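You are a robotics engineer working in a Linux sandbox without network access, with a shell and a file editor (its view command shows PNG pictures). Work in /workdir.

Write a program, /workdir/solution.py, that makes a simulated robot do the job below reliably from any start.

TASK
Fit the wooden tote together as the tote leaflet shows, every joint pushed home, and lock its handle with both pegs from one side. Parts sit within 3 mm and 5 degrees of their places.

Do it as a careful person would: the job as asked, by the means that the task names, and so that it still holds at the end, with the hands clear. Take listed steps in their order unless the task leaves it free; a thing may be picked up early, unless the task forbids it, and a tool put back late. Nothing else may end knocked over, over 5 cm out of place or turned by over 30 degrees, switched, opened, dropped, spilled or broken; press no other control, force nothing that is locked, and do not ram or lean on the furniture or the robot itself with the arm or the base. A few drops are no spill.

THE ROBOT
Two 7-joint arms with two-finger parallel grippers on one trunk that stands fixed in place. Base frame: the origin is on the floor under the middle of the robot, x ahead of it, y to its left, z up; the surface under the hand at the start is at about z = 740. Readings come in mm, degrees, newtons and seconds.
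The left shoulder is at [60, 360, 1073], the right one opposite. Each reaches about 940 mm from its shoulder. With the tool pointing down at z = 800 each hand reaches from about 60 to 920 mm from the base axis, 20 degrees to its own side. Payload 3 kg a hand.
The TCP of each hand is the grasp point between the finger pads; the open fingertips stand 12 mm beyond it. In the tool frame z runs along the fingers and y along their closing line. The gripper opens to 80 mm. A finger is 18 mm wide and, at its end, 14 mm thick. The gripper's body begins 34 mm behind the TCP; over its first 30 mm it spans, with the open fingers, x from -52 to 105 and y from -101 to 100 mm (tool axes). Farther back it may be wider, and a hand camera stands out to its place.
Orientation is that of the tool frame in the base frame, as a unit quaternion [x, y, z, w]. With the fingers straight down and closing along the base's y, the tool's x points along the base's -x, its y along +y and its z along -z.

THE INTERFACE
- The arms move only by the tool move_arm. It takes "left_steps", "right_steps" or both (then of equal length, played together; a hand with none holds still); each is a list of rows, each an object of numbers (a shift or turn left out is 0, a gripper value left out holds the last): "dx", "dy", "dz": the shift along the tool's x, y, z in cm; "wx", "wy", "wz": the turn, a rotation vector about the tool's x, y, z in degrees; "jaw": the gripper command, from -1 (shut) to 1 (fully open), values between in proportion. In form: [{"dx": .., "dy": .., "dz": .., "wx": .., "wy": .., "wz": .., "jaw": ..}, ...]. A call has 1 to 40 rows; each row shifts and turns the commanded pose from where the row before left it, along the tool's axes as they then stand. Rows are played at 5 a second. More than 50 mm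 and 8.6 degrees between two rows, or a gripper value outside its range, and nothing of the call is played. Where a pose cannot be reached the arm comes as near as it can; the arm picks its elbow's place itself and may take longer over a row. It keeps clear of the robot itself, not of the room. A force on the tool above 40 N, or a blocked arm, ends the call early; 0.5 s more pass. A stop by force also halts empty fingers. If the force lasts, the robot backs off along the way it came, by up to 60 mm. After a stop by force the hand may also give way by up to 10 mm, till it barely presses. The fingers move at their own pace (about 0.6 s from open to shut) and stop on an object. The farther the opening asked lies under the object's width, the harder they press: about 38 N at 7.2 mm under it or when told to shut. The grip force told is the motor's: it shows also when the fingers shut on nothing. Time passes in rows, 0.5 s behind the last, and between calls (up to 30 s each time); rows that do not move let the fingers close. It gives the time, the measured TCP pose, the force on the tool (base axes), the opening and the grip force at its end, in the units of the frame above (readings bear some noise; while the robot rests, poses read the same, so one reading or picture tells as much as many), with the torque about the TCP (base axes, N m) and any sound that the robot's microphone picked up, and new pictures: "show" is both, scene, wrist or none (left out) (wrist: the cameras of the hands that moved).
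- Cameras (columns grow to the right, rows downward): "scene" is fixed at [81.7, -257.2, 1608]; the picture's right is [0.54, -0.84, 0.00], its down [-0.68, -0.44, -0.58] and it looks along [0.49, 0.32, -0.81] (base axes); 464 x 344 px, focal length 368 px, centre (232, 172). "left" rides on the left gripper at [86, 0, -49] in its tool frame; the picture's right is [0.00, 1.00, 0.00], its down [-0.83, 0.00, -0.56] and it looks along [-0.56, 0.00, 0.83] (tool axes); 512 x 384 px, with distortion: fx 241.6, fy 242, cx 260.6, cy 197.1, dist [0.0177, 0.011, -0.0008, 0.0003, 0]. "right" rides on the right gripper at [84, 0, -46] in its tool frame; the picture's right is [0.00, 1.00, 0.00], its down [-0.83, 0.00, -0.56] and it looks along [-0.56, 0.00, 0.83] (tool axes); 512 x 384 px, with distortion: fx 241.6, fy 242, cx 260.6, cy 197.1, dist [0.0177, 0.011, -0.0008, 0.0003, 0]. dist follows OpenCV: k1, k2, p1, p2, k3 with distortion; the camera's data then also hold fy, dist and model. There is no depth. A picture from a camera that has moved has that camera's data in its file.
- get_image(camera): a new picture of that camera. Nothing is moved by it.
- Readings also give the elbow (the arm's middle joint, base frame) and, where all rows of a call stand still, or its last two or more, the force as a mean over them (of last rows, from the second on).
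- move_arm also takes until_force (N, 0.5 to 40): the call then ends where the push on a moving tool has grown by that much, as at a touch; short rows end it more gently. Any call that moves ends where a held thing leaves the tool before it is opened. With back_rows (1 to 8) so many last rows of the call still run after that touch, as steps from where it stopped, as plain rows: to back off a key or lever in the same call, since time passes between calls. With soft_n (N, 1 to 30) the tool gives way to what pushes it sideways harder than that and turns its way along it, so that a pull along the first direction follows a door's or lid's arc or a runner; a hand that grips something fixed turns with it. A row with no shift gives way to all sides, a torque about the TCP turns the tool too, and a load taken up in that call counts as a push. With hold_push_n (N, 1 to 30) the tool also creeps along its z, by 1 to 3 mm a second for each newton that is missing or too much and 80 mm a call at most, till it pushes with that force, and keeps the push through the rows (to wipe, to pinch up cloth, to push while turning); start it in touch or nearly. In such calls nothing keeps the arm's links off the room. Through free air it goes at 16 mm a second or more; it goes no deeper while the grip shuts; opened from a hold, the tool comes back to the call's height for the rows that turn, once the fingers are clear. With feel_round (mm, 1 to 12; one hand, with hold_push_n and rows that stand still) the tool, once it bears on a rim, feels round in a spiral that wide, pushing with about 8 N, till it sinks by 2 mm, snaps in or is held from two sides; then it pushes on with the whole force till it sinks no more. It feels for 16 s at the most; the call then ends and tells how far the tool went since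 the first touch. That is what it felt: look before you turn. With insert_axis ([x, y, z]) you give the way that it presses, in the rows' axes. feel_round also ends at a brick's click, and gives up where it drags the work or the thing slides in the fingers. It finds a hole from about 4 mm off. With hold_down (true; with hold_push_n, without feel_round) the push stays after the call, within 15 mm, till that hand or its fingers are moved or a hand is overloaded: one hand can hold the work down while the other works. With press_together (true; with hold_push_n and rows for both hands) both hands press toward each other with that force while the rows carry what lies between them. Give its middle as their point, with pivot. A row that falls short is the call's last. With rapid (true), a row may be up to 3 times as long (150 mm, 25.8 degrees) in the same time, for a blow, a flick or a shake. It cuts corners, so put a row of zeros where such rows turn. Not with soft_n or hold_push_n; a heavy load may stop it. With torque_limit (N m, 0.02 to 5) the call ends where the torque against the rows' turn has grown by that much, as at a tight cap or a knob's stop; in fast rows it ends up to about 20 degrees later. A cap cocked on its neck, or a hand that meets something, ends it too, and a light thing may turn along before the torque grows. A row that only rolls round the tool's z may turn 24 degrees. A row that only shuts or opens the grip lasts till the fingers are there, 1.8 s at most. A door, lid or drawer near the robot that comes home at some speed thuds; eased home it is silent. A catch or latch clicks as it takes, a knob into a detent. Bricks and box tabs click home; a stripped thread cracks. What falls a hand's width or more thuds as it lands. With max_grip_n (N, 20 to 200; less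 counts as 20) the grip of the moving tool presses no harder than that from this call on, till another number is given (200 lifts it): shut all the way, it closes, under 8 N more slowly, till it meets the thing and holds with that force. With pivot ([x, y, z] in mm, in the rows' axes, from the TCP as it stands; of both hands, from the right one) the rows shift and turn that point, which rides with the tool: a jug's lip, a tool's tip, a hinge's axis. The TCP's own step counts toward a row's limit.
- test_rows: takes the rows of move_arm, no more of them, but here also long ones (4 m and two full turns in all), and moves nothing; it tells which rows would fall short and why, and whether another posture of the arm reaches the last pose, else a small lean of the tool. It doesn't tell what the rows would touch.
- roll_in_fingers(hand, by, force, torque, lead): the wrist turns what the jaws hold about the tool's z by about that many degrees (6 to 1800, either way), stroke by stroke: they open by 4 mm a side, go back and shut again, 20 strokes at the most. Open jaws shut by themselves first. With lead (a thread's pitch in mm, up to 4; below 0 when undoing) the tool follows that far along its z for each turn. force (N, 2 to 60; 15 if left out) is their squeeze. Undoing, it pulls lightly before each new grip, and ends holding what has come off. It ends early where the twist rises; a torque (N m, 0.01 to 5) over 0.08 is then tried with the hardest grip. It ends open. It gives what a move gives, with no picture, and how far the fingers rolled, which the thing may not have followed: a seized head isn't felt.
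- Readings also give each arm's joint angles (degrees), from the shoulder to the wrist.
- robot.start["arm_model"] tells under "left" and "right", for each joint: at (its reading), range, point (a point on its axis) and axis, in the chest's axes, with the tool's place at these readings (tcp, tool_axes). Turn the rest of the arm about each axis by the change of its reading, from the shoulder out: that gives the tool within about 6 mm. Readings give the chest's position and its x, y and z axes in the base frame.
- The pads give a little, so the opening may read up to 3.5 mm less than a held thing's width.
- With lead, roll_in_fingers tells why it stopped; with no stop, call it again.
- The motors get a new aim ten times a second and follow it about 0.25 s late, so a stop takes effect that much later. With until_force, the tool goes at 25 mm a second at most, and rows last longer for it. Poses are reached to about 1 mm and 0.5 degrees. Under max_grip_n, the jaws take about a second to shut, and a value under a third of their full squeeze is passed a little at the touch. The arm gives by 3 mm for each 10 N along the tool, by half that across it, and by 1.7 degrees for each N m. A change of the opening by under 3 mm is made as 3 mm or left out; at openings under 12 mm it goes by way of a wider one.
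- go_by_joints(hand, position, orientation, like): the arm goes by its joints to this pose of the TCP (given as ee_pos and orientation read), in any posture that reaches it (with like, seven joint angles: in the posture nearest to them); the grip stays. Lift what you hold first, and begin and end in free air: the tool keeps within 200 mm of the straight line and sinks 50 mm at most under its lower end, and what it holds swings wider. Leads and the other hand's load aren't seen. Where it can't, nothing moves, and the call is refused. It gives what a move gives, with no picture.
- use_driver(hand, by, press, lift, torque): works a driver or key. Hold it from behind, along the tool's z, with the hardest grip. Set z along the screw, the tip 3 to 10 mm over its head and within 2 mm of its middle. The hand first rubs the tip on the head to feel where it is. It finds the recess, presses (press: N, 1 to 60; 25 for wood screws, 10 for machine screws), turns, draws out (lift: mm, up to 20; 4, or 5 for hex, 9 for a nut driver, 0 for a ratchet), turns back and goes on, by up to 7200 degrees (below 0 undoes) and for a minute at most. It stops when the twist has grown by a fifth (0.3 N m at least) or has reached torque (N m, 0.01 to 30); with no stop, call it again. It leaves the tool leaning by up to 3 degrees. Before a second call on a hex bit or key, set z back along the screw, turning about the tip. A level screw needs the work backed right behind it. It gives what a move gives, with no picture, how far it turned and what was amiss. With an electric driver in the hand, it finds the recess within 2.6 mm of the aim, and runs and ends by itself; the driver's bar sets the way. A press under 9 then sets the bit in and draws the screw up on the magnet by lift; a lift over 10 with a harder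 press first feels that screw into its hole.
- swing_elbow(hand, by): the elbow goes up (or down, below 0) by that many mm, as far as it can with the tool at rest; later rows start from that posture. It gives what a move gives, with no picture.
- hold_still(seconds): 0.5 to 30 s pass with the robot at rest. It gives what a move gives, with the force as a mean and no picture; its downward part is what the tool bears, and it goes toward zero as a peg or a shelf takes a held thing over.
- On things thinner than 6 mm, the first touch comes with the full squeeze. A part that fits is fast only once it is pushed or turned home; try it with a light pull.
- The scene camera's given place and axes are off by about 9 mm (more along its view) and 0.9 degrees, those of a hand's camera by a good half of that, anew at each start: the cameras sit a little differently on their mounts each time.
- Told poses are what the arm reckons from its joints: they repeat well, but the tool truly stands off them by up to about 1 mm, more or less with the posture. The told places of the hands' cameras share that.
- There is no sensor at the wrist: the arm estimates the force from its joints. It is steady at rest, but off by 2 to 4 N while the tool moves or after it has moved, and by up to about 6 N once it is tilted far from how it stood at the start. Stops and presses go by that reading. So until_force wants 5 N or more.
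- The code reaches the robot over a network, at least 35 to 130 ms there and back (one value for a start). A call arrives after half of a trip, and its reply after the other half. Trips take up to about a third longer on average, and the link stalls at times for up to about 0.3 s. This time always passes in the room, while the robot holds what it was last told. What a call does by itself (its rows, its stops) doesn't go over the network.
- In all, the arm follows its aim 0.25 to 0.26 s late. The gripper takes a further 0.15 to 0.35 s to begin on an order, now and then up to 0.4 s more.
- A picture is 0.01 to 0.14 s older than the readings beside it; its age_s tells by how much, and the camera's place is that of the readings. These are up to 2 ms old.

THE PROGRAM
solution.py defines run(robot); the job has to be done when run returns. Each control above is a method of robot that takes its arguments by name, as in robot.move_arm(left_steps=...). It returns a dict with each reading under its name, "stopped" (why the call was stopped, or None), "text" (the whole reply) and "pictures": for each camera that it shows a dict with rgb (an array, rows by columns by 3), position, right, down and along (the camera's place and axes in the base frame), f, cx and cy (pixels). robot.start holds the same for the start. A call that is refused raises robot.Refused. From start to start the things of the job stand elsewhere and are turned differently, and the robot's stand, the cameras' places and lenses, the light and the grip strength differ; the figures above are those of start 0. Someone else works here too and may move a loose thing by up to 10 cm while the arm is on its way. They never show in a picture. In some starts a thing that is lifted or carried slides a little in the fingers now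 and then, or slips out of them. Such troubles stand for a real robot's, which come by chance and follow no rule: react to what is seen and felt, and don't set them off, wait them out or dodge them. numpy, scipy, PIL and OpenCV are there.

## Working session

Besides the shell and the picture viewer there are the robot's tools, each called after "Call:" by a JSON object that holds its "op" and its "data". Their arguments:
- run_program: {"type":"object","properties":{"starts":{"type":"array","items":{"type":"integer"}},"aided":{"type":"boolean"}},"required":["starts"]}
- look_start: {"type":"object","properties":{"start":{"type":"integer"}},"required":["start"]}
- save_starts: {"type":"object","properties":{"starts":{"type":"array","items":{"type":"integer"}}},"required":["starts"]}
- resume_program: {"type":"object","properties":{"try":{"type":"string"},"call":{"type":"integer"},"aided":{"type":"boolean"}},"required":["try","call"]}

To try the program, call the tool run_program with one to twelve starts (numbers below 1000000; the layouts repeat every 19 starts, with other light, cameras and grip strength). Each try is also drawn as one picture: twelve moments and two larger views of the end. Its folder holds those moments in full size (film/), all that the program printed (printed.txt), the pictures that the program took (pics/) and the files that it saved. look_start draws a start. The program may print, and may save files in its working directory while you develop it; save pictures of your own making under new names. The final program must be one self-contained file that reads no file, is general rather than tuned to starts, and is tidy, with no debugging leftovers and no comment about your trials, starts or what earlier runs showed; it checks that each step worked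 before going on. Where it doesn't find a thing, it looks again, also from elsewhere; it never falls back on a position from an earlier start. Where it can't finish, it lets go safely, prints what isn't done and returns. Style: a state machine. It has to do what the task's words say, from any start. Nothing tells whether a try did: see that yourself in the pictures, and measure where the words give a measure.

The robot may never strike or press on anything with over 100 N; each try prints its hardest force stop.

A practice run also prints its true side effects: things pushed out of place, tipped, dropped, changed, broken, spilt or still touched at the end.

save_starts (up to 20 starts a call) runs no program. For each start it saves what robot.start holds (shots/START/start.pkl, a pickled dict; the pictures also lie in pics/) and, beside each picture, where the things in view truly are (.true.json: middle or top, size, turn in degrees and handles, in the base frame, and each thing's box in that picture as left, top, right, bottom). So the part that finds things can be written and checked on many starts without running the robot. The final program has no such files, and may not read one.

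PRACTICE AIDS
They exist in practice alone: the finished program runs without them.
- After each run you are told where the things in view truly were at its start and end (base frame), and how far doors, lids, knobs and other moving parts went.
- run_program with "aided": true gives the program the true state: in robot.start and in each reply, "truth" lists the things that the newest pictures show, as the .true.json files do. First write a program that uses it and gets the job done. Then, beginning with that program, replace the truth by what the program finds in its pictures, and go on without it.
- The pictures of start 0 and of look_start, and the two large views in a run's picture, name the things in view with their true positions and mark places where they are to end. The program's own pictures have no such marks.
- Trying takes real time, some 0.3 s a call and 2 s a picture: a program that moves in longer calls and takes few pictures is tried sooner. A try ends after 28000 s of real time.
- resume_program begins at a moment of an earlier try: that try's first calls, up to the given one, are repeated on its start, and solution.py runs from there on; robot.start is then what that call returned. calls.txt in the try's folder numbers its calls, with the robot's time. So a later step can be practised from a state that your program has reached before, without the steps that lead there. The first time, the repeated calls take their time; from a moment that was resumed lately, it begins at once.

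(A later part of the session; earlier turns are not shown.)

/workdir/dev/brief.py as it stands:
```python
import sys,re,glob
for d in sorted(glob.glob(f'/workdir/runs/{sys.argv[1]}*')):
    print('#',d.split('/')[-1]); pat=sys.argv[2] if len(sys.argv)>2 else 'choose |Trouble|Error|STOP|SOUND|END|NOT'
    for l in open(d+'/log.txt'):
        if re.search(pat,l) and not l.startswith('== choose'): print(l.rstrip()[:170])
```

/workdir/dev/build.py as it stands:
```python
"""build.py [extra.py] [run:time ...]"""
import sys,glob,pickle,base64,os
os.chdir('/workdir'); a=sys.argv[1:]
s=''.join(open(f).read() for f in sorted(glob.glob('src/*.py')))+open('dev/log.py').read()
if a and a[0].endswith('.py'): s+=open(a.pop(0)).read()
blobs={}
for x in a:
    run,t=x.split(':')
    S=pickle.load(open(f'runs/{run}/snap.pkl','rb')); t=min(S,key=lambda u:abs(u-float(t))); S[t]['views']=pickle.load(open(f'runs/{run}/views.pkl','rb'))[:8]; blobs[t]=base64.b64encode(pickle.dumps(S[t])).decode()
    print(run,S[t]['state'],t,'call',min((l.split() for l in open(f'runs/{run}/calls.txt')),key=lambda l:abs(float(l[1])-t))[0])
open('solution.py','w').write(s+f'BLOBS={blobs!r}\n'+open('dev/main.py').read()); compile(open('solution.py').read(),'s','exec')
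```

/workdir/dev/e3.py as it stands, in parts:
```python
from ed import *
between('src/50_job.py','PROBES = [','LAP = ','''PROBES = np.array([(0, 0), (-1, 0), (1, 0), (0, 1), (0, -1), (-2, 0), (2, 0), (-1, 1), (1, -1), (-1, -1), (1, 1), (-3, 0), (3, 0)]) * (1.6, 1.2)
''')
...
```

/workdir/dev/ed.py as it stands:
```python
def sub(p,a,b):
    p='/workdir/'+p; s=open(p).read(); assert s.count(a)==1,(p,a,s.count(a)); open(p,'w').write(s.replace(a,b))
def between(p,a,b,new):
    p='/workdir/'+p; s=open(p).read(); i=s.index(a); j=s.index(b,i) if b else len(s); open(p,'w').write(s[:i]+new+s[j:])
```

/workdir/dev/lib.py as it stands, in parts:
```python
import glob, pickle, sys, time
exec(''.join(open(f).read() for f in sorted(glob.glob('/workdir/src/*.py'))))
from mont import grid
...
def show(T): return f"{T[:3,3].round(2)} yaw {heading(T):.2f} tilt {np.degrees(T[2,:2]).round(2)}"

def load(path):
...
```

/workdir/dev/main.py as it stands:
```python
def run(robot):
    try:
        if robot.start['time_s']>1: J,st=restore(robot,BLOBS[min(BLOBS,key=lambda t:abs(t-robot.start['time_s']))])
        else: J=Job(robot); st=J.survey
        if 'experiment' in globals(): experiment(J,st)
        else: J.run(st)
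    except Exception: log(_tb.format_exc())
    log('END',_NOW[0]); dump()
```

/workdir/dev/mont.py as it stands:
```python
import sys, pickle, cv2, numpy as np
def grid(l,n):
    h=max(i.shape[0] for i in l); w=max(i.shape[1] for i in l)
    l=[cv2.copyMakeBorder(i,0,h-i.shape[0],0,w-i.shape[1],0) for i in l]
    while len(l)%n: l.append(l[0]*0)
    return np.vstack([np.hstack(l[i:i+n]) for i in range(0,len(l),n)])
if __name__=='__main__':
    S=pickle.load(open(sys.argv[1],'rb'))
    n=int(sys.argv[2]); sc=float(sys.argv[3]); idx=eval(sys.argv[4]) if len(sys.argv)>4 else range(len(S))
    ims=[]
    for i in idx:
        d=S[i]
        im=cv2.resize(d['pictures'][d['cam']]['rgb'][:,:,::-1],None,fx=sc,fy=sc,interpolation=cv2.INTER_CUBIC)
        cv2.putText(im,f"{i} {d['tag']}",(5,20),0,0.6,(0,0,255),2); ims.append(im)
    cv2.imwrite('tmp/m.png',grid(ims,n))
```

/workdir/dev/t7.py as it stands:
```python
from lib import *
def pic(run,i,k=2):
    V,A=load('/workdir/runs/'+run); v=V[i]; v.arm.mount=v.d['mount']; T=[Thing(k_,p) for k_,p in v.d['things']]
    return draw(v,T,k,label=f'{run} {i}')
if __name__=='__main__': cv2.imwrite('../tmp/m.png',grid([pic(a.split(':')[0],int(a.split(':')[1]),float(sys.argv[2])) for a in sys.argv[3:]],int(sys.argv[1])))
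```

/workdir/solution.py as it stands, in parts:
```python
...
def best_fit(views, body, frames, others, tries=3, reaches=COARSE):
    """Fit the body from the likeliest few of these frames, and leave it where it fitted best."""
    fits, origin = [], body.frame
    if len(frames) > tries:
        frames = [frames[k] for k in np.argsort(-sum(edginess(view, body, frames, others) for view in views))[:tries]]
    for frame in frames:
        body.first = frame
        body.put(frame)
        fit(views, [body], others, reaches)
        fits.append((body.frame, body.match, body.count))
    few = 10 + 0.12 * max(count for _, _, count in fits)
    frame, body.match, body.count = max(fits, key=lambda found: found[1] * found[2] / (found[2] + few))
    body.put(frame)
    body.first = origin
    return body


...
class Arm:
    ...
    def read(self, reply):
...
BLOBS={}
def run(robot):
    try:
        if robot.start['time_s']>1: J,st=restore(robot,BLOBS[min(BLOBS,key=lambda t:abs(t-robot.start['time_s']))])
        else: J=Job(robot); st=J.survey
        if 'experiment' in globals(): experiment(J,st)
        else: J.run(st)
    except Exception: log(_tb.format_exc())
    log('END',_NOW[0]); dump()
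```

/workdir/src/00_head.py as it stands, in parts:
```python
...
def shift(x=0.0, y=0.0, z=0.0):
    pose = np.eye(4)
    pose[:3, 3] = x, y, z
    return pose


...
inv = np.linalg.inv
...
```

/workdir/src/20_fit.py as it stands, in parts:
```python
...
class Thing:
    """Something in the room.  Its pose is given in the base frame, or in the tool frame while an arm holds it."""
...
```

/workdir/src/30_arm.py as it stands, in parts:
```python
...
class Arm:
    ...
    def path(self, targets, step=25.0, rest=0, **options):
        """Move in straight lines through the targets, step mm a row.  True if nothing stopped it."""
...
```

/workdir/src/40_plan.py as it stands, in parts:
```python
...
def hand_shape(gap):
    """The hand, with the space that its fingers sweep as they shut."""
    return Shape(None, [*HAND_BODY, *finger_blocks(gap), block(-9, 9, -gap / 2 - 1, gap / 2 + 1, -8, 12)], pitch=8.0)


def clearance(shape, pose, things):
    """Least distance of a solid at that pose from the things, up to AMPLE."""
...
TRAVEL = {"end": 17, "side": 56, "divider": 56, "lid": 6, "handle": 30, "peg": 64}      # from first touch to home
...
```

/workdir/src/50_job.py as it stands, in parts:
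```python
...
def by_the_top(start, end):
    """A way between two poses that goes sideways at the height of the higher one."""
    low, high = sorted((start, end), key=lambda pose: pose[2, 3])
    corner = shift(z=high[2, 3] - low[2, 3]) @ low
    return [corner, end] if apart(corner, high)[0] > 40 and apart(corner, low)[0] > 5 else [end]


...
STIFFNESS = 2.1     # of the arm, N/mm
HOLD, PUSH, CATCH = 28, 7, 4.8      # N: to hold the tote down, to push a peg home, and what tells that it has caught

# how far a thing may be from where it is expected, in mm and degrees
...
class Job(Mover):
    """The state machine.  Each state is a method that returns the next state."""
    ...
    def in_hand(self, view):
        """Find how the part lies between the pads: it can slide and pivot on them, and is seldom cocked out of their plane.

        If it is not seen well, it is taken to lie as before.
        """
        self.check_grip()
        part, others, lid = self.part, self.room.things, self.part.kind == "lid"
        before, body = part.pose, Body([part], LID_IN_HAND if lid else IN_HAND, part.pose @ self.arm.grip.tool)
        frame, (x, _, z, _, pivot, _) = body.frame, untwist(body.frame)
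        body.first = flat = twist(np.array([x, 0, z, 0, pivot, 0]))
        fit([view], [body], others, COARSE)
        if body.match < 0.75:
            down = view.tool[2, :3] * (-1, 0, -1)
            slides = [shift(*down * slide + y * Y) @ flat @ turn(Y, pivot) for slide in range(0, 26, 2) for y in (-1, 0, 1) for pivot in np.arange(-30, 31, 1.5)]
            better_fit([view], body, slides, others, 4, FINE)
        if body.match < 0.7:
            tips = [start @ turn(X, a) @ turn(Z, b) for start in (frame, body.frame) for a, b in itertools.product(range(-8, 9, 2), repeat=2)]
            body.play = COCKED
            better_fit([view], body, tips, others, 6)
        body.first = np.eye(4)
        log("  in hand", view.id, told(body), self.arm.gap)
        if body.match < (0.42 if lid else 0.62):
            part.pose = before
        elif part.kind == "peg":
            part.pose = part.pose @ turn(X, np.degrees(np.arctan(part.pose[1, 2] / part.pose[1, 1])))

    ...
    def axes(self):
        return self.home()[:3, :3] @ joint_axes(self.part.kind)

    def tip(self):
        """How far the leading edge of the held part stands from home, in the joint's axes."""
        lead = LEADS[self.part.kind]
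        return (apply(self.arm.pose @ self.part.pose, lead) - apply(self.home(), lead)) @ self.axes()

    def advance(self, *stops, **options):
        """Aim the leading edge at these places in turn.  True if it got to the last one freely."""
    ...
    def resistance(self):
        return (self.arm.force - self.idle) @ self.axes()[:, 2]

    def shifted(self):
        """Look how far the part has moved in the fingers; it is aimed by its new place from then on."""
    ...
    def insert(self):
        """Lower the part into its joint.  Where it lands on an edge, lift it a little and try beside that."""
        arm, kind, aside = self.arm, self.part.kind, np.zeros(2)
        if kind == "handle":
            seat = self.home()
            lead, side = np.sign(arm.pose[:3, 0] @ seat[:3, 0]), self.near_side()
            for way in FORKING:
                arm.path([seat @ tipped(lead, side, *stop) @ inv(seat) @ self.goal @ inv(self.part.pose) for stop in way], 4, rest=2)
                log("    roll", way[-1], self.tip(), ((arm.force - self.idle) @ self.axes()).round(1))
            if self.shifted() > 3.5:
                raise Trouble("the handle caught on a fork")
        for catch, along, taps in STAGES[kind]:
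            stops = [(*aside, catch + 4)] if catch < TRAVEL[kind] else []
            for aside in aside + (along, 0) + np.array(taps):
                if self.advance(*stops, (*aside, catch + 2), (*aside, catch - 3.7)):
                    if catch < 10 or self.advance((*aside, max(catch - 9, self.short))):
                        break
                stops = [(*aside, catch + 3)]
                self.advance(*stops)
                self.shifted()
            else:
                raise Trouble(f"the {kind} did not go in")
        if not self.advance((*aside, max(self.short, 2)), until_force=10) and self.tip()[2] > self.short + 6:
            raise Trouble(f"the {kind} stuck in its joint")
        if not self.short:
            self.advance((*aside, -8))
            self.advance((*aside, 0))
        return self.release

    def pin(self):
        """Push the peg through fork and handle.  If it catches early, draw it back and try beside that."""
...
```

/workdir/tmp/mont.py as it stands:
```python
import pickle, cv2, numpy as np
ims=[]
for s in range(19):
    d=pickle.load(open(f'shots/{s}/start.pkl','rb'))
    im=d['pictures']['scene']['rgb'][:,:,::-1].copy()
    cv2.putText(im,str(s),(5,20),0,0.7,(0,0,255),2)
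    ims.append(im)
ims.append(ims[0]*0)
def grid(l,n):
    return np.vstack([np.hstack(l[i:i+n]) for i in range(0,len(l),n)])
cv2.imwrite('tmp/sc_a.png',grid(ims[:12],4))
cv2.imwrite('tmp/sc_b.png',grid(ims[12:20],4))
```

```bash
cd /workdir && python - <<'E'
import sys; sys.path.insert(0,'dev')
from ed import sub
sub('src/50_job.py','''                self.advance(*stops)
                self.shifted()
''','''                self.advance(*stops)
                if catch == TRAVEL[kind]:       # it hangs free here, so any miss of its aim is the arm's own
                    self.goal = shift(*0.7 * self.axes()[:, :2] @ (aside - self.tip()[:2])) @ self.goal
                self.shifted()
''')
sub('src/50_job.py','''        if not self.short:
            self.advance((*aside, -8))
            self.advance((*aside, 0))
''','''        if not self.short:
            for depth in (-4, -6.5, -9):
                if self.resistance() < SEAT:
                    self.advance((*aside, depth))
            self.advance((*aside, 0))
''')
sub('src/50_job.py','''HOLD, PUSH, CATCH = 28, 7, 4.8      # N: to hold the tote down, to push a peg home, and what tells that it has caught
''','''SEAT, HOLD = 11, 28         # N: to push a board home, and to hold the tote down
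PUSH, CATCH = 7, 4.8        # N: to push a peg home, and what tells that it has caught
''')
E
cat src/30_arm.py; sed -n 30,90p src/00_head.py
```

```text
# ---------------------------------------------------------------- the arms

GIRTH = 55
HAND_BALLS = np.array([(0, -55, -65), (0, 55, -65), (65, 0, -70), (0, 0, -65), (0, 0, -130), (0, 0, -190), (0, 0, -245)], float)


class Trouble(Exception):
    """A step did not go as planned."""


class Chain:
    """Kinematics of one arm."""

    def __init__(self, start, hand):
        model, axes, chest = start["arm_model"][hand], np.array(start["chest axes"]).T, np.array(start["chest position"])
        self.zero, self.limits = np.array(model["at"]), np.array(model["range"])
        self.points, self.axes = np.array(model["point"]) @ axes.T + chest, unit(np.array(model["axis"]) @ axes.T)
        self.tool = shift(*(axes @ model["tcp"] + chest))
        self.tool[:3, :3] = Rotation.from_matrix(axes @ np.array(model["tool_axes"]).T).as_matrix()

    def forward(self, joints):
        """The tool's pose, and a point and the axis of each joint."""
        frame, points, axes = np.eye(4), np.empty((7, 3)), np.empty((7, 3))
        for k, angle in enumerate(np.radians(joints - self.zero)):
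            points[k], axes[k] = apply(frame, self.points[k]), frame[:3, :3] @ self.axes[k]
            link = np.eye(4)
            link[:3, :3] = spin(self.axes[k] * angle)
            link[:3, 3] = self.points[k] - link[:3, :3] @ self.points[k]
            frame = frame @ link
        return frame @ self.tool, points, axes

    def solve(self, pose, joints, swivel):
        """Joint angles near the given ones that reach the pose with the third joint at swivel, or None."""
        for _ in range(30):
            tool, points, axes = self.forward(joints)
            miss = np.r_[pose[:3, 3] - tool[:3, 3], 300 * cv2.Rodrigues(pose[:3, :3] @ tool[:3, :3].T)[0].ravel(),
                         100 * np.radians(swivel - joints[2])]
            if np.linalg.norm(miss) < 0.5:
                return joints
            jacobian = np.vstack([np.cross(axes, tool[:3, 3] - points).T, 300 * axes.T, 100 * np.eye(7)[2]])
            step = np.degrees(np.linalg.solve(jacobian.T @ jacobian + 100 * np.eye(7), jacobian.T @ miss))
            moved = (joints + step * min(1, 30 / np.abs(step).max())).clip(self.limits[:, 0] + 2, self.limits[:, 1] - 2)
            if np.abs(moved - joints).max() < 0.02:
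                break
            joints = moved
        return None

    def postures(self, pose, swivel):
        """Elbow-up postures that reach the pose."""
        way = pose[:3, 3] - 210 * pose[:3, 2] - self.points[0]
        bearing = np.degrees(np.arctan2(way[1], way[0]))
        roll = heading(pose @ inv(DOWN)) - bearing
        for last in (roll - 360, roll, roll + 360):
            last *= self.axes[6, 2]
            if self.limits[6, 0] - 45 < last < self.limits[6, 1] + 45:
                guess = np.array([(bearing * self.axes[0, 2]) - 0.7 * swivel, 15, swivel, 110, 0, 55, last])
                joints = self.solve(pose, guess.clip(*self.limits.T), swivel)
                if joints is not None:
                    yield joints

    def skeleton(self, joints):
        """Centres of balls of radius GIRTH that cover the forearm, the wrist and the hand."""
        tool, points, axes = self.forward(joints)
        forearm = np.linspace(points[3], points[4], 9)
        return np.vstack([forearm, forearm[4:] + 70 * axes[5], forearm[4:] - 70 * axes[5], apply(tool, HAND_BALLS)])

    def strain(self, joints):
        """How awkward a posture is: near the joints' limits, stretched out or with the elbow swung aside."""
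        room = np.minimum(joints - self.limits[:, 0], self.limits[:, 1] - joints)
        return (((20 - room).clip(0) / 8) ** 2).sum() + (max(0, 62 - joints[3]) / 10) ** 2 + (joints[2] / 40) ** 2 + (joints[4] / 90) ** 2


def camera_pose(picture):
    pose = shift(*picture["position"])
    pose[:3, :3] = Rotation.from_matrix(np.array([picture[k] for k in ("right", "down", "along")]).T).as_matrix()
    return pose


class Arm:
    """One arm with its hand and camera.  pose is where the tool is, aim where it is told to be."""

    def __init__(self, robot, hand):
        self.robot, self.hand = robot, hand
        self.side = 1 if hand == "left" else -1
        self.chain = Chain(robot.start, hand)
        self.read(robot.start)
        self.aim = self.pose
        self.mount = self.told_mount = inv(self.pose) @ camera_pose(robot.start["pictures"][hand])
        self.table_tint, self.load, self.grip = np.array([-0.06, -0.12, 5.0]), None, None

    def read(self, reply):
        self.pose = shift(*reply[self.hand + "_ee_pos"])
        self.pose[:3, :3] = Rotation.from_quat(reply[self.hand + "_orientation"]).as_matrix()
        self.joints = np.array(reply[self.hand + "_joint angles"], float)
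        self.gap = reply[self.hand + "_finger_gap"]
        self.force = np.array(reply[self.hand + "_force"], float)
        self.stopped = reply["stopped"]
        if self.stopped:
            self.aim = self.pose

    def view(self, reply):
        """The reply's picture.  The camera's axes are told more finely than the tool's, so they refine the pose."""
        picture = reply["pictures"][self.hand]
        self.pose = self.pose.copy()
        self.pose[:3, :3] = camera_pose(picture)[:3, :3] @ self.told_mount[:3, :3].T
        return View(self, picture, self.pose, self.gap)

    def play(self, rows, **options):
        reply = self.robot.move_arm(**{self.hand + "_steps": rows}, **options)
        self.read(reply)
        return reply

    def look(self):
        return self.view(self.play([{}, {}], show="wrist"))

    def rows(self, target, step):
        """Rows along the straight line from the aim to the target."""
        way, angle = target[:3, 3] - self.aim[:3, 3], np.degrees(untwist(inv(self.aim) @ target)[3:])
        count = max(1, int(np.ceil(max(np.linalg.norm(way) / step, np.linalg.norm(angle) / min(6, step)))))
        rows, axes = [], self.aim[:3, :3]
        for _ in range(count):
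            values = np.r_[axes.T @ way / 10, angle] / count
            rows.append(dict(zip(("dx", "dy", "dz", "wx", "wy", "wz"), map(float, values))))
            axes = axes @ spin(np.radians(angle) / count)
        return rows

    def path(self, targets, step=25.0, rest=0, **options):
        """Move in straight lines through the targets, step mm a row.  True if nothing stopped it."""
        rows = []
        for target in targets:
            rows += self.rows(target, step)
            self.aim = target
        rows += [{}] * rest
        for first in range(0, len(rows), 40):
            self.play(rows[first:first + 40], **options)
            if self.stopped:
                return False
        return True

    def line(self, target, step=25.0, **options):
        return self.path([target], step, **options)

    def rest(self):
        """Stand still for a moment and give the force on the tool."""
        stopped = self.stopped
        self.play([{}, {}])
        self.stopped = stopped
        return self.force

    def settle(self, target):
        """Move to a near target with a last row that is large enough to be followed closely."""
        return self.path([shift(z=2) @ target @ turn(Z, 1.3)], 10) and self.line(target)

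    def swing(self, target, joints):
        """Move by the joints into the given posture.  True if the arm got there."""
        try:
            self.read(self.robot.go_by_joints(hand=self.hand, position=target[:3, 3].tolist(), like=joints.tolist(),
                                              orientation=Rotation.from_matrix(target[:3, :3]).as_quat().tolist()))
        except self.robot.Refused as why:
            log("    REFUSED", why, self.joints, joints, show(self.pose), show(target))
            return False
        self.aim = self.pose
        return not self.stopped

    def jaws(self, gap, **options):
        self.play([{"jaw": float(np.clip(gap / 40 - 1, -1, 1))}, {}, {}, {}], **options)


def gaze(arm, target, distance, bearing, slope):
    """Tool pose whose camera looks at the target along that bearing, slope degrees below the horizon."""
    camera = shift(*target) @ turn(Z, bearing) @ turn(Y, slope + 90) @ turn(Z, 90) @ shift(z=-distance)
    return camera @ inv(arm.mount)



def spin(vector):
    """Rotation matrix of a rotation vector in radians."""
    return cv2.Rodrigues(np.asarray(vector, float))[0]


def turn(axis, degrees):
    pose = np.eye(4)
    pose[:3, :3] = spin(axis * np.radians(degrees))
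    return pose


def twist(step):
    """Pose of a small step: three shifts and a rotation vector in radians."""
    pose = shift(*step[:3])
    pose[:3, :3] = spin(step[3:])
    return pose


def untwist(pose):
    return np.r_[pose[:3, 3], Rotation.from_matrix(pose[:3, :3]).as_rotvec()]


inv = np.linalg.inv


def apply(pose, points):
    return points @ pose[:3, :3].T + pose[:3, 3]


def unit(vectors):
    return vectors / np.maximum(np.linalg.norm(vectors, axis=-1, keepdims=True), 1e-9)


def apart(a, b):
    """Distance in mm and angle in degrees between two poses."""
    step = untwist(inv(a) @ b)
    return np.linalg.norm(step[:3]), np.degrees(np.linalg.norm(step[3:]))


def heading(pose):
    return np.degrees(np.arctan2(pose[1, 0], pose[0, 0]))


def slant(pose):
    """How many degrees a pose's z leans from upright."""
    return np.degrees(np.arccos(pose[2, 2].clip(-1, 1)))


def footing(pose):
    """The level frame on the table under a pose."""
    return shift(*pose[:2, 3], TABLE) @ turn(Z, heading(pose))


DOWN = turn(Y, 180)     # fingers down, closing along y, the camera looking along +x
```

```bash
cd /workdir && python - <<'E'
import sys; sys.path.insert(0,'dev')
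from ed import sub
sub('src/50_job.py','''                if self.resistance() < SEAT:
                    self.advance((*aside, depth))
''','''                self.advance((*aside, depth))
                if self.resistance() > SEAT and self.tip()[2] < 1.5:
                    break
''')
E
cat > dev/final.py <<'E'
"""final.py [out]: the sources without their logging."""
import glob,re,sys,os,ast
os.chdir('/workdir')
s=''.join(open(f).read() for f in sorted(glob.glob('src/*.py')))
s=''.join(l for l in s.splitlines(True) if not re.match(r'\s*(log\(|snapshot\(|self\.name = )',l))
def sub(a,b):
    global s
    assert s.count(a)==1,(a,s.count(a)); s=s.replace(a,b)
sub('Refused as why:','Refused:')
sub('        body.first = np.eye(4)\n','')
sub('    fits, origin = [], body.frame\n','    fits = []\n')
sub('    body.first = origin\n','')
s=s.rstrip('\n')+'''


def run(robot):
    job = Job(robot)
    job.run(job.survey)
'''
ast.parse(s); open(sys.argv[1] if len(sys.argv)>1 else 'solution.py','w').write(s)
E
grep -n '\.first' src/*.py | cut -c1-170; python dev/final.py tmp/final.py; wc tmp/final.py; awk 'length>150' tmp/final.py | wc -l
```

```text
src/20_fit.py:147:        self.first = self.frame
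src/20_fit.py:207:        strays = [(untwist(inv(body.first) @ body.frame), body.play) for body in bodies]
src/20_fit.py:240:        body.first = frame
src/20_fit.py:247:    body.first = origin
src/50_job.py:218:                body.first = places[0]
src/50_job.py:517:        body.first = flat = twist(np.array([x, 0, z, 0, pivot, 0]))
src/50_job.py:527:        body.first = np.eye(4)
src/50_job.py:539:        tote.first = footing(self.tote[0].pose) @ shift(z=18)
src/50_job.py:540:        tote.put(tote.first)
  2120  13846 108827 tmp/final.py
5
```

```bash
cd /workdir && sed -i "/fits, origin/d; /body.first = origin/d" dev/final.py && python dev/final.py tmp/final.py && python dev/build.py 055_start122:322.0
```

```text
055_start122 search 322.0 call 206
```

Call:
{"op": "resume_program", "data": {"try": "runs/055_start122", "call": 206, "aided": true}}

```text
start 122: the program ran to its end; ended at 1033 s after 385 calls; force stops 1, the hardest at 40 N; side effects: none; picture: runs/056_start122/film.png
truly, at the start (base frame, mm): tote floor middle [600.0, 164.0, 749.0], turned 47.0 degrees; tote end middle [646.0, 514.0, 819.0], turned -19.0 degrees; tote side middle [696.0, -153.0, 788.0], turned -91.0 degrees; tote divider middle [612.0, 416.0, 788.0], turned -19.0 degrees; locking peg middle [519.0, -82.0, 760.0], turned 72.0 degrees; tote end middle [629.0, 465.0, 819.0], turned -19.0 degrees; tote side middle [748.0, -154.0, 788.0], turned -91.0 degrees; tote divider middle [595.0, 369.0, 788.0], turned -19.0 degrees; locking peg middle [504.0, -128.0, 760.0], turned 72.0 degrees; tote lid middle [805.0, 346.0, 756.0], turned -5.0 degrees; tote handle middle [818.0, -38.0, 755.0], turned -89.0 degrees; long board stand middle [620.0,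 441.0, 758.0], turned -109.0 degrees; short board stand middle [722.0, -153.0, 758.0], turned -1.0 degrees; peg rest middle [514.0, -106.0, 750.0], turned -108.0 degrees; wing nut middle [609.0, -430.0, 752.0], turned 110.0 degrees; round spacer middle [682.0, -435.0, 750.0], turned 90.0 degrees
truly, at the end (base frame, mm): tote floor middle [600.0, 164.0, 749.0], turned 47.0 degrees; tote end middle [669.0, 237.0, 817.0], turned 137.0 degrees; tote side middle [637.0, 131.0, 786.0], turned -133.0 degrees; tote divider middle [542.0, -228.0, 746.0], turned -180.0 degrees; locking peg middle [519.0, -82.0, 760.0], turned 72.0 degrees; tote end middle [531.0, 91.0, 817.0], turned -43.0 degrees; tote side middle [563.0, 199.0, 786.0], turned -133.0 degrees; tote divider middle [595.0, 369.0, 788.0], turned -19.0 degrees; locking peg middle [504.0, -128.0, 760.0], turned 72.0 degrees; tote lid middle [805.0, 346.0, 756.0], turned -5.0 degrees; tote handle middle [818.0, -38.0, 755.0], turned -89.0 degrees
Trouble: there is no room to lift the hand.
Trouble: the divider is not where it was.
Trouble: there is no room to lift the hand.
Trouble: the divider is not where it was.
Trouble: the divider is not where it was.
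Trouble: the fingers did not get round the divider.
Trouble: the divider is not where it was.
Not fitted: divider, divider, lid, handle, peg, peg.
```

```bash
cd /workdir && python dev/brief.py 056 'drag |Trouble|Error|SOUND|END|NOT|LOST|relay|hunt|choose|seated|lump' | cut -c1-200 | head -50
```

```text
# 056_start122
  hunt divider 24 8 m 0.35/318 [-16.3   3.3  -4.5   9.7   2.2   3.4] [618.5  413.18 754.51] yaw -14.92 tilt [-5.01  7.2 ] true-est [-24.9 -40.1   5.8]
  lump [700. 425. 765.]
  hunt divider 24 14 m 0.85/413 [  64.     5.8   20.9  -29.2 -133.  -116.3] [682.74 399.34 770.27] yaw 152.07 tilt [18.5  54.15] true-est [-0.4 -0.3  1.2]
choose relay divider left 5.9 (array([-34.,   8.,  28.]), 0, 0, 0, 0) ((26, 0, 49), 0, 45, 0, 0) [ 583.88   30.33 1045.08] yaw -21.57 tilt [41.7  38.54]
choose relay divider left 5.0 (array([-34.,   8.,  28.]), 0, 0, 0, 0) ((26, 0, 49), 0, 45, 0, 0) [ 583.53   30.39 1044.99] yaw -21.49 tilt [41.59 38.64]
Trouble: there is no room to lift the hand
choose relay divider left 5.0 (array([-34.,   8.,  28.]), 0, 0, 0, 0) ((26, 0, 49), 0, 45, 0, 0) [ 583.54   30.43 1045.07] yaw -21.50 tilt [41.64 38.59]
Trouble: the divider is not where it was
Trouble: there is no room to lift the hand
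  hunt divider 1 41 m 0.97/565 [-0.1 -0.2 -0.2 -0.4  0.4  0.4] [419.59 200.77 745.1 ] yaw -119.93 tilt [-0.38 57.29] true-est [-0.3  0.3  0.8]
choose relay divider right 7.1 (array([-63.,   8.,  28.]), 0, 0, 0, 0) ((26, 0, 49), 0, 45, 0, 0) [ 517.48   -0.07 1055.67] yaw 119.01 tilt [40.72 39.69]
choose relay divider right 4.9 (array([-63.,   8.,  28.]), 0, 0, 0, 0) ((26, 0, 49), 0, 45, 0, 0) [ 517.46   -0.1  1056.01] yaw 119.03 tilt [41.05 39.37]
Trouble: the divider is not where it was
choose relay divider right 5.0 (array([-63.,   8.,  28.]), 0, 0, 0, 0) ((26, 0, 49), 0, 45, 0, 0) [ 517.14    1.52 1051.79] yaw 118.45 tilt [35.26 44.22]
Trouble: the divider is not where it was
  hunt divider 1 72 m 0.95/581 [-0.3  0.1  0.2 -0.4  0.1 -0.4] [ 500.79 -239.69  745.17] yaw -179.34 tilt [-0.25 57.29] true-est [-0.5 -0.3  0.5]
choose relay divider right 7.2 (array([-63.,   8.,  28.]), 0, 0, 0, 0) ((26, 0, 49), 0, 45, 0, 0) [ 517.48   -0.07 1055.67] yaw 119.01 tilt [40.72 39.69]
Trouble: the fingers did not get round the divider
  hunt divider 1 84 m 0.96/608 [-0.1  0.1  0.2  0.1 -0.1 -0.2] [ 500.64 -239.65  745.31] yaw -179.44 tilt [-0.16 57.3 ] true-est [-0.4 -0.4  0.6]
choose relay divider right 7.0 (array([15.,  8., 28.]), 0, 0, 0, 0) ((-26, 0, 49), 180, 45, 0, 0) [ 576.48  -33.29 1037.8 ] yaw -161.75 tilt [-42.37  37.69]
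choose relay divider right 4.7 (array([15.,  8., 28.]), 0, 0, 0, 0) ((-26, 0, 49), 180, 45, 0, 0) [ 576.5   -33.25 1037.58] yaw -161.74 tilt [-42.24  37.82]
Trouble: the divider is not where it was
END 1033.2
```

```bash
cd /workdir && grep -v '  find \|see lid\|see handle\|see peg' runs/056_start122/log.txt | cut -c1-170 | sed -n 6,110p
```

```text
  see divider 13 m 0.90/355 [-0.1  0.3  0.2  0.4  0.1  0.1] true-est [-0.8 -0.   0.4]
== choose t=392.6 real=313
choose relay divider left 5.9 (array([-34.,   8.,  28.]), 0, 0, 0, 0) ((26, 0, 49), 0, 45, 0, 0) [ 583.88   30.33 1045.08] yaw -21.57 tilt [41.7  38.54]
== fetch t=392.6 real=317
  see divider 17 m 0.95/344 [ 0.3  0.  -0.1 -0.   0.1 -0.1] true-est [-0.1 -0.3  1.1]
  see divider 18 m 0.93/512 [ 0.4  0.3 -0.1  0.4  0.   0.1] true-est [ 0.3 -0.4  0.8]
  gap 55.5 [ 0.6 -0.2 -0.8]
  in hand 19 m 0.91/119 [-0.5  0.2 -0.4 -0.  -0.3  0.4] 55.5
  stand m 0.00/0 [ 0.  0.  0. -0.  0. -0.]
== choose t=424.9 real=341
choose relay divider left 5.0 (array([-34.,   8.,  28.]), 0, 0, 0, 0) ((26, 0, 49), 0, 45, 0, 0) [ 583.53   30.39 1044.99] yaw -21.49 tilt [41.59 38.64]
== pass_on t=424.9 real=343
    REFUSED it found no way there; nothing moved [ -2.2  38.7  -0.3  74.3  -6.   85.5 -28.5] [  32.22    4.04    0.01  143.21  -12.91  -15.38 -159.8 ] [724.8 408.8 970.9]
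    REFUSED it found no way there; nothing moved [ -2.2  26.6  -0.1  94.   -6.2  77.8 -27.5] [  32.12   -4.54   -0.    154.42  -11.34  -17.97 -161.53] [665.2 404.  970.6]
    REFUSED it found no way there; nothing moved [ -2.2  16.4   0.  109.6  -6.4  72.5 -26.8] [  31.25  -14.09   -0.04  165.07  -12.7   -19.12 -160.93] [604.7 399.9 970.7]
Trouble: there is no room to lift the hand
== recover t=431.1 real=349
== search t=438.9 real=355
  in hand 20 m 0.94/118 [-0.4  0.2 -0.5 -0.  -0.2  0.3] 55.5
  in hand 21 m 0.96/118 [-0.4  0.1 -0.4 -0.  -0.2  0.3] 55.5
  in hand 22 m 0.93/118 [-0.4  0.2 -0.5 -0.  -0.2  0.3] 55.5
  see divider 25 m 0.98/48 [-0.5 -0.3 -0.3 -0.2  0.7 -0.5] true-est [-0.3  0.3  0.5]
== choose t=467.4 real=383
choose relay divider left 5.0 (array([-34.,   8.,  28.]), 0, 0, 0, 0) ((26, 0, 49), 0, 45, 0, 0) [ 583.54   30.43 1045.07] yaw -21.50 tilt [41.64 38.59]
== pass_on t=467.4 real=385
    REFUSED it found no way there; nothing moved [-10.6 -54.2  -0.3 121.9  -0.3 112.3 -10.8] [  32.23    4.04    0.01  143.19  -12.89  -15.32 -159.92] [ 259.9  400.1 1339
    REFUSED it found no way there; nothing moved [-10.4 -62.8  -0.3 124.4  -0.2 118.4 -10.6] [  32.13   -4.54   -0.    154.41  -11.32  -17.9  -161.66] [ 200.9  388.3 1339
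  see divider 27 m 0.99/147 [-2.  -0.2 -1.  -0.5  0.1 -2. ] true-est [-0.5 -1.9  0.5]
  see divider 28 m 0.78/250 [ 0.3  0.7  0.4  0.5 -0.5 -0.3] true-est [ -0.2  -0.7 -15. ]
Trouble: the divider is not where it was
== recover t=494.7 real=408
    REFUSED it found no way there; nothing moved [ -71.3   16.6   99.6  133.5  -70.7    5.7 -116.1] [-11.31 -54.18  -0.   121.86  -0.01 112.33 -11.34] [ 548.7   26.2 1099
Trouble: there is no room to lift the hand
== recover t=505.5 real=418
== search t=515.7 real=426
  in hand 29 m 0.97/119 [ -0.6   0.    2.3   0.1 -26.5  -0.2] 55.5
  in hand 30 m 0.92/119 [ -0.6  -0.1   2.3   0.  -26.5  -0.1] 55.5
  in hand 31 m 0.92/119 [ -0.3  -0.    2.8   0.1 -29.8  -0.2] 55.5
  see divider 34 m 0.90/246 [ 0.2 -0.   0.6  0.2 -0.1  0.7] true-est [-1.1  0.3  0.1]
== choose t=544.6 real=459
== set_down t=544.6 real=460
    STOP left stopped in row 9 (left hand): the force on the tool changed by as much as was asked; the commanded pose now lies on the row's line, as far along as th
== search t=564.3 real=480
  see divider 40 m 0.94/397 [-0.7 -1.   1.3 -0.2 -0.4 -0.8] true-est [-0.2  0.1  0.8]
  hunt divider 1 41 m 0.97/565 [-0.1 -0.2 -0.2 -0.4  0.4  0.4] [419.59 200.77 745.1 ] yaw -119.93 tilt [-0.38 57.29] true-est [-0.3  0.3  0.8]
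  see divider 40 m 0.88/369 [ 0.2  0.2 -0.2  0.1 -0.5 -0.2] true-est [-0.7  0.2  0.5]
== choose t=623.7 real=526
choose relay divider right 7.1 (array([-63.,   8.,  28.]), 0, 0, 0, 0) ((26, 0, 49), 0, 45, 0, 0) [ 517.48   -0.07 1055.67] yaw 119.01 tilt [40.72 39.69]
== fetch t=623.7 real=530
  see divider 45 m 0.97/193 [-0.1 -0.5 -0.1 -0.   0.2 -0.2] true-est [-0.4  0.3  1.3]
  see divider 46 m 0.97/282 [ 0.1  0.6 -0.1  0.7 -0.  -0.1] true-est [-0.5  0.5  1. ]
  gap 55.5 [-0.1 -0.3  0.7]
  in hand 47 m 0.98/67 [ 0.3 -0.  -0.1 -0.   0.7 -0.1] 55.5
== choose t=652.5 real=547
choose relay divider right 4.9 (array([-63.,   8.,  28.]), 0, 0, 0, 0) ((26, 0, 49), 0, 45, 0, 0) [ 517.46   -0.1  1056.01] yaw 119.03 tilt [41.05 39.37]
== pass_on t=652.5 real=550
  see divider 49 m 1.00/242 [-0.3 -0.3  1.  -0.8  0.5  0. ] true-est [-0.8  0.2  0.7]
  see divider 50 m 0.81/321 [ 0.1 -0.   0.5  0.   0.1  0. ] true-est [ -2.2  -2.1 -14.5]
Trouble: the divider is not where it was
== recover t=671.6 real=569
== search t=686.8 real=584
  in hand 54 m 0.99/76 [ -0.5  -0.4   0.4   0.1 -10.3  -0.8] 55.5
  in hand 55 m 0.93/76 [ -0.5  -0.3   0.3   0.1 -10.4  -0.9] 55.5
  in hand 56 m 0.97/76 [ -0.6  -0.2   0.4   0.1 -10.4  -0.9] 55.5
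  see divider 56 m 0.92/306 [ 0.2  0.1 -0.1 -0.  -0.4 -0.1] true-est [-1.   0.   0.9]
== choose t=715.9 real=622
choose relay divider right 5.0 (array([-63.,   8.,  28.]), 0, 0, 0, 0) ((26, 0, 49), 0, 45, 0, 0) [ 517.14    1.52 1051.79] yaw 118.45 tilt [35.26 44.22]
== pass_on t=715.9 real=624
  see divider 58 m 0.98/238 [-0.3  0.3  2.5 -0.4  0.4 -0.1] true-est [-1.5 -0.6  0.4]
  see divider 59 m 0.70/367 [ 0.2  0.   0.7  0.   0.1 -0. ] true-est [ -0.   -3.  -14.8]
Trouble: the divider is not where it was
== recover t=735.2 real=645
== search t=750.8 real=662
  in hand 63 m 0.93/81 [ -0.3  -0.4   0.7   0.1 -20.8  -0.8] 55.5
  in hand 64 m 0.93/81 [ -0.4  -0.3   0.9   0.2 -20.6  -0.9] 55.5
  in hand 65 m 0.92/81 [ -0.5  -0.3   0.9   0.2 -20.6  -0.9] 55.5
  see divider 65 m 0.92/306 [ 0.1  0.1 -0.2 -0.  -0.2 -0.1] true-est [-0.9 -0.2  1. ]
== choose t=779.5 real=699
== set_down t=779.5 real=700
    STOP right stopped in row 9 (right hand): the force on the tool changed by as much as was asked; the commanded pose now lies on the row's line, as far along as t
== search t=794.9 real=712
  see divider 71 m 0.98/535 [-0.1 -1.   0.1 -0.3  0.1  0.1] true-est [-0.2 -0.1  0.8]
  hunt divider 1 72 m 0.95/581 [-0.3  0.1  0.2 -0.4  0.1 -0.4] [ 500.79 -239.69  745.17] yaw -179.34 tilt [-0.25 57.29] true-est [-0.5 -0.3  0.5]
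  see divider 71 m 0.86/417 [0.  0.  0.2 0.1 0.2 0.1] true-est [-1.   0.1  0.4]
== choose t=855.7 real=749
choose relay divider right 7.2 (array([-63.,   8.,  28.]), 0, 0, 0, 0) ((26, 0, 49), 0, 45, 0, 0) [ 517.48   -0.07 1055.67] yaw 119.01 tilt [40.72 39.69]
== fetch t=855.7 real=754
  see divider 76 m 0.99/343 [ 1.4 -0.   0.   0.8 -0.   0.3] true-est [ 0.9 -0.3  0.9]
  see divider 77 m 0.99/505 [ 0.1 -0.1 -0.1  0.1 -0.   0.1] true-est [ 1.  -0.3  1. ]
    STOP right stopped in row 4 (right hand): the force on the tool passed its limit at 40 N (the readings are from after the stop); the commanded pose is now the me
Trouble: the fingers did not get round the divider
== recover t=882.7 real=767
== search t=893.5 real=772
  see divider 83 m 0.97/539 [-1.2  0.1 -0.1 -0.5  0.  -0.1] true-est [-0.2 -0.1  0.7]
  hunt divider 1 84 m 0.96/608 [-0.1  0.1  0.2  0.1 -0.1 -0.2] [ 500.64 -239.65  745.31] yaw -179.44 tilt [-0.16 57.3 ] true-est [-0.4 -0.4  0.6]
  see divider 83 m 0.81/460 [-0.2  0.1 -0.1  0.   0.3  0.2] true-est [-0.7 -0.   0.3]
== choose t=953.6 real=806
choose relay divider right 7.0 (array([15.,  8., 28.]), 0, 0, 0, 0) ((-26, 0, 49), 180, 45, 0, 0) [ 576.48  -33.29 1037.8 ] yaw -161.75 tilt [-42.37  37.69]
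== fetch t=953.6 real=811
  see divider 88 m 0.96/341 [ 0.1 -0.5 -0.1  0.4  0.1 -0.3] true-est [-0.2 -0.3  1.3]
  see divider 89 m 0.98/505 [-0.   0.4 -0.   0.1  0.   0.3] true-est [-0.2 -0.3  0.9]
  gap 55.5 [-0.4 -0.1  0.4]
  in hand 90 m 0.97/109 [ 0.2 -0.   0.3 -0.   0.3  0.1] 55.5
== choose t=981.6 real=826
choose relay divider right 4.7 (array([15.,  8., 28.]), 0, 0, 0, 0) ((-26, 0, 49), 180, 45, 0, 0) [ 576.5   -33.25 1037.58] yaw -161.74 tilt [-42.24  37.82]
```

```bash
cd /workdir/dev && python t7.py 3 1.0 056_start122:27 056_start122:49 056_start122:58 056_start122:28 056_start122:50 056_start122:59; python - <<'E'
from lib import *
V,A=load('/workdir/runs/056_start122')
for i in (27,49,58):
    v,w=V[i],V[i+1]; T=[Thing(k,p) for k,p in w.d['things'] if k=='divider' and p[2,3]>900]
    print(show(v.tool),'|',show(w.tool),'|',show(T[0].pose), v.d['gap'])
    W=[v.tool,*by_the_top(v.tool,w.tool)]; print(len(W))
    for a,b in zip(W,W[1:]):
        print([round(clearance(hand_shape(26),shift(*f*(b-a)[:3,3])@a,T),1) for f in np.linspace(0,1,8)])
    print((inv(T[0].pose)@v.tool)[:3].round(2)); print((inv(T[0].pose)@w.tool)[:3,3])
E
```

```text
[ 646.1  -71.5 1167.9] yaw -151.93 tilt [-23.96  38.53] | [ 601.2  -39.1 1100. ] yaw -153.74 tilt [-23.32  39.41] | [ 583.44   31.85 1043.51] yaw -21.85 tilt [40.24 39.94] 25.8
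3
[np.float64(14.0), np.float64(14.0), np.float64(14.0), np.float64(14.0), np.float64(14.0), np.float64(14.0), np.float64(14.0), np.float64(14.0)]
[np.float64(14.0), np.float64(14.0), np.float64(14.0), np.float64(14.0), np.float64(8.5), np.float64(2.6), np.float64(-3.2), np.float64(-6.3)]
[[ -0.71  -0.04  -0.7  156.15]
 [ -0.03   1.    -0.02   5.59]
 [  0.7    0.01  -0.71  75.28]]
[70.21 -2.09 60.05]
[ 531.2  121.  1174.7] yaw -10.86 tilt [-23.97  39.4 ] | [ 551.8   63.6 1111.2] yaw -10.56 tilt [-23.38  38.83] | [ 518.98    0.69 1055.48] yaw 119.59 tilt [40.96 39.29] 26.4
3
[np.float64(14.0), np.float64(14.0), np.float64(14.0), np.float64(14.0), np.float64(14.0), np.float64(14.0), np.float64(14.0), np.float64(14.0)]
[np.float64(14.0), np.float64(14.0), np.float64(14.0), np.float64(11.1), np.float64(5.6), np.float64(0.1), np.float64(-5.5), np.float64(-6.1)]
[[ -0.71   0.    -0.7  154.17]
 [ -0.01   1.     0.01  -1.08]
 [  0.7    0.01  -0.71  71.2 ]]
[66.76 -0.45 60.69]
[ 535.3  136.9 1157.6] yaw -14.64 tilt [-18.6   44.34] | [ 552.1   71.5 1101.8] yaw -14.26 tilt [-18.21  43.99] | [ 518.72    2.76 1051.87] yaw 118.54 tilt [35.07 44.26] 26.4
3
[np.float64(14.0), np.float64(14.0), np.float64(14.0), np.float64(14.0), np.float64(14.0), np.float64(14.0), np.float64(14.0), np.float64(14.0)]
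[np.float64(14.0), np.float64(14.0), np.float64(12.3), np.float64(7.9), np.float64(3.4), np.float64(-1.0), np.float64(-3.3), np.float64(-4.7)]
[[ -0.71  -0.    -0.7  151.64]
 [ -0.01   1.     0.01  -0.91]
 [  0.7    0.01  -0.71  80.33]]
[65.71 -1.33 63.36]
```

View /workdir/tmp/m.png

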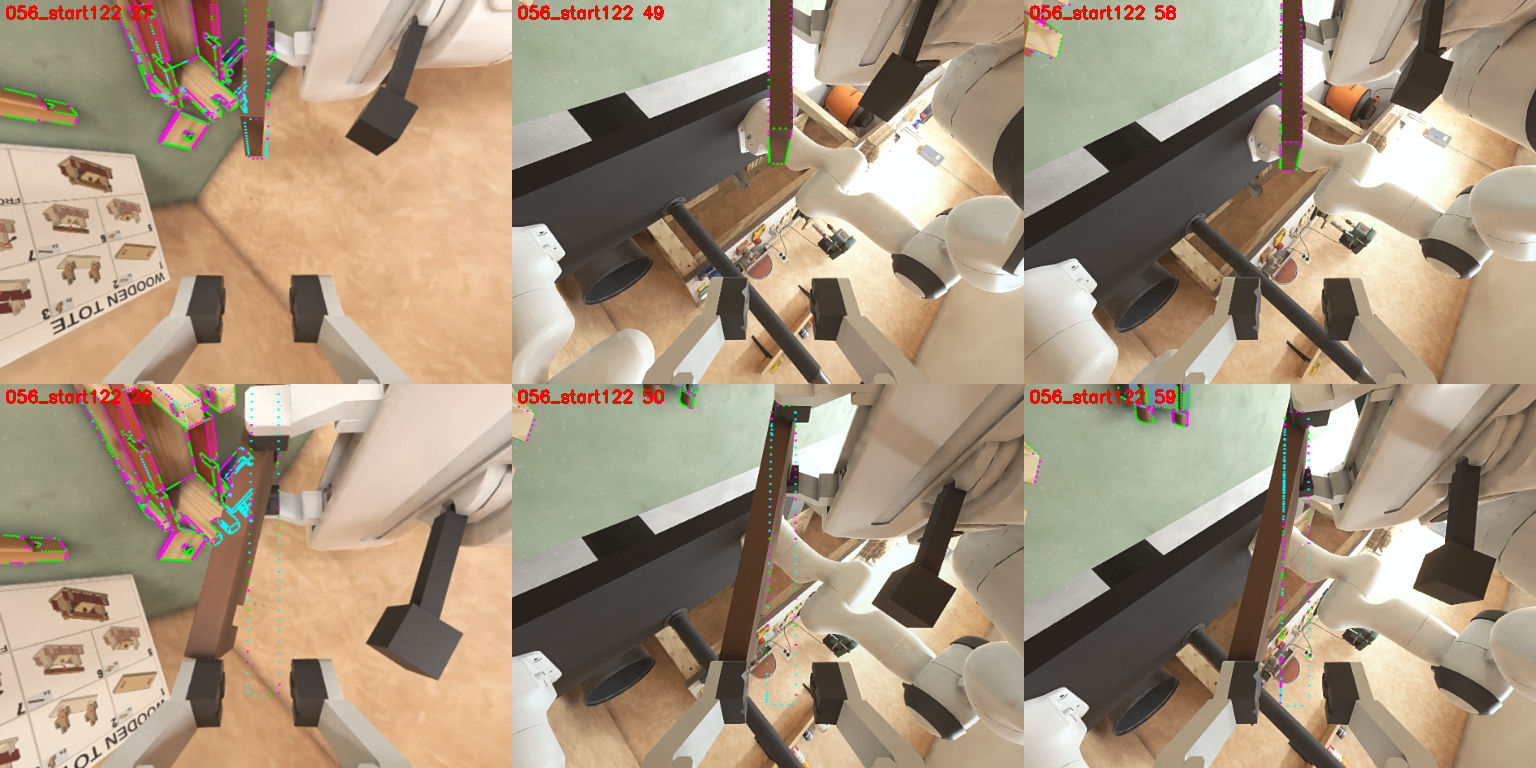

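```bash
cd /workdir && grep -H REFUSED runs/0[345]*/log.txt | sed 's/runs.//; s/.log.txt://; s/REFUSED it found no way there; nothing moved//; s/  */ /g' | cut -c1-150 | awk '{k=$1; c[k]++; if(c[k]<=2)print}' | head -40; python - <<'E'
import pickle
st=pickle.load(open('/workdir/shots/0/start.pkl','rb')); print(st['arm_model']['left']['range'])
E
grep -n -A3 'def grasp' src/50_job.py | head; cd dev; python t7.py 2 1.3 056_start122:76 056_start122:77
```

```text
034_start27 [ 21. 48.5 -0.4 65.6 19.9 51. 101. ] [ 49.01 40. 0.01 81.29 -1.19 38.5 -176.84] [811. -38.2 967.3] yaw 90.86 tilt [19.71 9.31] [580.01 237
034_start27 [20.7 35.2 0.4 88.2 22.4 42. 97. ] [ 48.99 29.17 -0. 99.5 -1.42 31.13 -176.58] [755.6 -62.6 967.8] yaw 90.86 tilt [19.71 9.31] [540.61 191
043_start64 [ -7.1 2. 0.3 128.7 -4.1 48.3 85.6] [-11.27 -70.24 0. 124.92 0. 125.31 -11.3 ] [586. 429.5 992.7] yaw -90.31 tilt [-3.08 -0.64] [ 142.33 3
043_start64 [ -7.1 -7.6 0.3 140. -4.1 46.6 85.8] [-11.26 -76.85 0. 123.96 0. 132.89 -11.28] [527.2 421.8 993.4] yaw -90.31 tilt [-3.08 -0.64] [ 83.5 3
046_start73 [ 38.1 10.9 0.3 125. -50.5 47. -67.4] [39.25 44.63 0. 74.83 39.94 47.58 98.88] [549.1 -62.2 960.6] yaw -37.78 tilt [33.3 -0.08] [640.18 19
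050_start100 [14.9 47.2 -0.6 67.9 20.7 50.3 98.8] [ 40.08 29.24 -0.01 99.23 -7.32 32.28 -163.14] [ 836.1 -122.9 966.5] yaw 86.18 tilt [19.64 9.46] [62
050_start103 [ 20.7 48.7 0. 65.2 19.6 51.1 101.2] [ 49.13 40.25 0.01 81.08 -1.1 38.18 -177.08] [812.3 -38.5 967.9] yaw 90.92 tilt [19.62 9.24] [579.66
050_start103 [20.4 35.7 0.7 87.3 21.9 42.4 97.5] [ 49.11 29.41 -0. 99.35 -1.31 30.76 -176.83] [757.9 -61.4 968.1] yaw 90.92 tilt [19.62 9.24] [540.34 
050_start106 [ -1.9 51.5 1.1 50.6 16.1 114.4 26.6] [ 29.96 9.75 0.02 125.9 -66.12 21.11 -90.34] [702.3 311.1 996.2] yaw -154.05 tilt [36.83 0.27] [595
051_start111 [ 38.6 11. -0.1 125.1 -51. 47.1 -67.2] [39.32 45.28 0. 73.35 37.75 48.97 99.94] [548.9 -62. 960.4] yaw -37.23 tilt [33.65 0.15] [640.37 1
051_start113 [ 46.4 -0.1 -15.1 142.4 -67.9 21.2 -83.2] [34.15 47.73 -0. 67.87 37.59 58.83 90. ] [502.5 -83.3 959.7] yaw -4.12 tilt [32.71 0.22] [669.2
053_start108 [-10.5 -54.5 -0.3 122. -0.2 111.9 -10.8] [ 25. 3.29 -0.02 136.62 -35.34 -5.86 -58.24] [ 260.3 399.8 1340.4] yaw 180.00 tilt [-0.46 0.11] 
055_start125 [ -1.6 50.3 0.4 52.6 16.2 112.9 26.1] [ 29.93 9.8 0.02 125.81 -63.22 21.37 -93.06] [702.2 312. 995.4] yaw -154.04 tilt [36.28 0.15] [596.
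055_start129 [-10.5 -54. -0.3 121.8 -0.3 112.3 -10.9] [ 35.42 1.04 -0. 127.63 -13.59 83.09 -19.25] [ 261. 400.2 1339.8] yaw 179.89 tilt [ 0.11 -0. ] [
056_start122 [ -2.2 38.7 -0.3 74.3 -6. 85.5 -28.5] [ 32.22 4.04 0.01 143.21 -12.91 -15.38 -159.8 ] [724.8 408.8 970.9] yaw 151.91 tilt [18.64 -3.62] [
056_start122 [ -2.2 26.6 -0.1 94. -6.2 77.8 -27.5] [ 32.12 -4.54 -0. 154.42 -11.34 -17.97 -161.53] [665.2 404. 970.6] yaw 151.91 tilt [18.64 -3.62] [ 
[[-164.0, 164.0], [-99.0, 99.0], [-164.0, 164.0], [6.0, 174.0], [-164.0, 164.0], [-33.0, 179.0], [-209.0, 119.0]]
416:    def grasp(self, arm, far, hands=()):
417-        """Look at the part on the way down to it, and shut the fingers on it.  False if there turns out to be no room for that."""
418-        part, grip = self.part, arm.grip
419-        arm.jaws(grip.opening)
```

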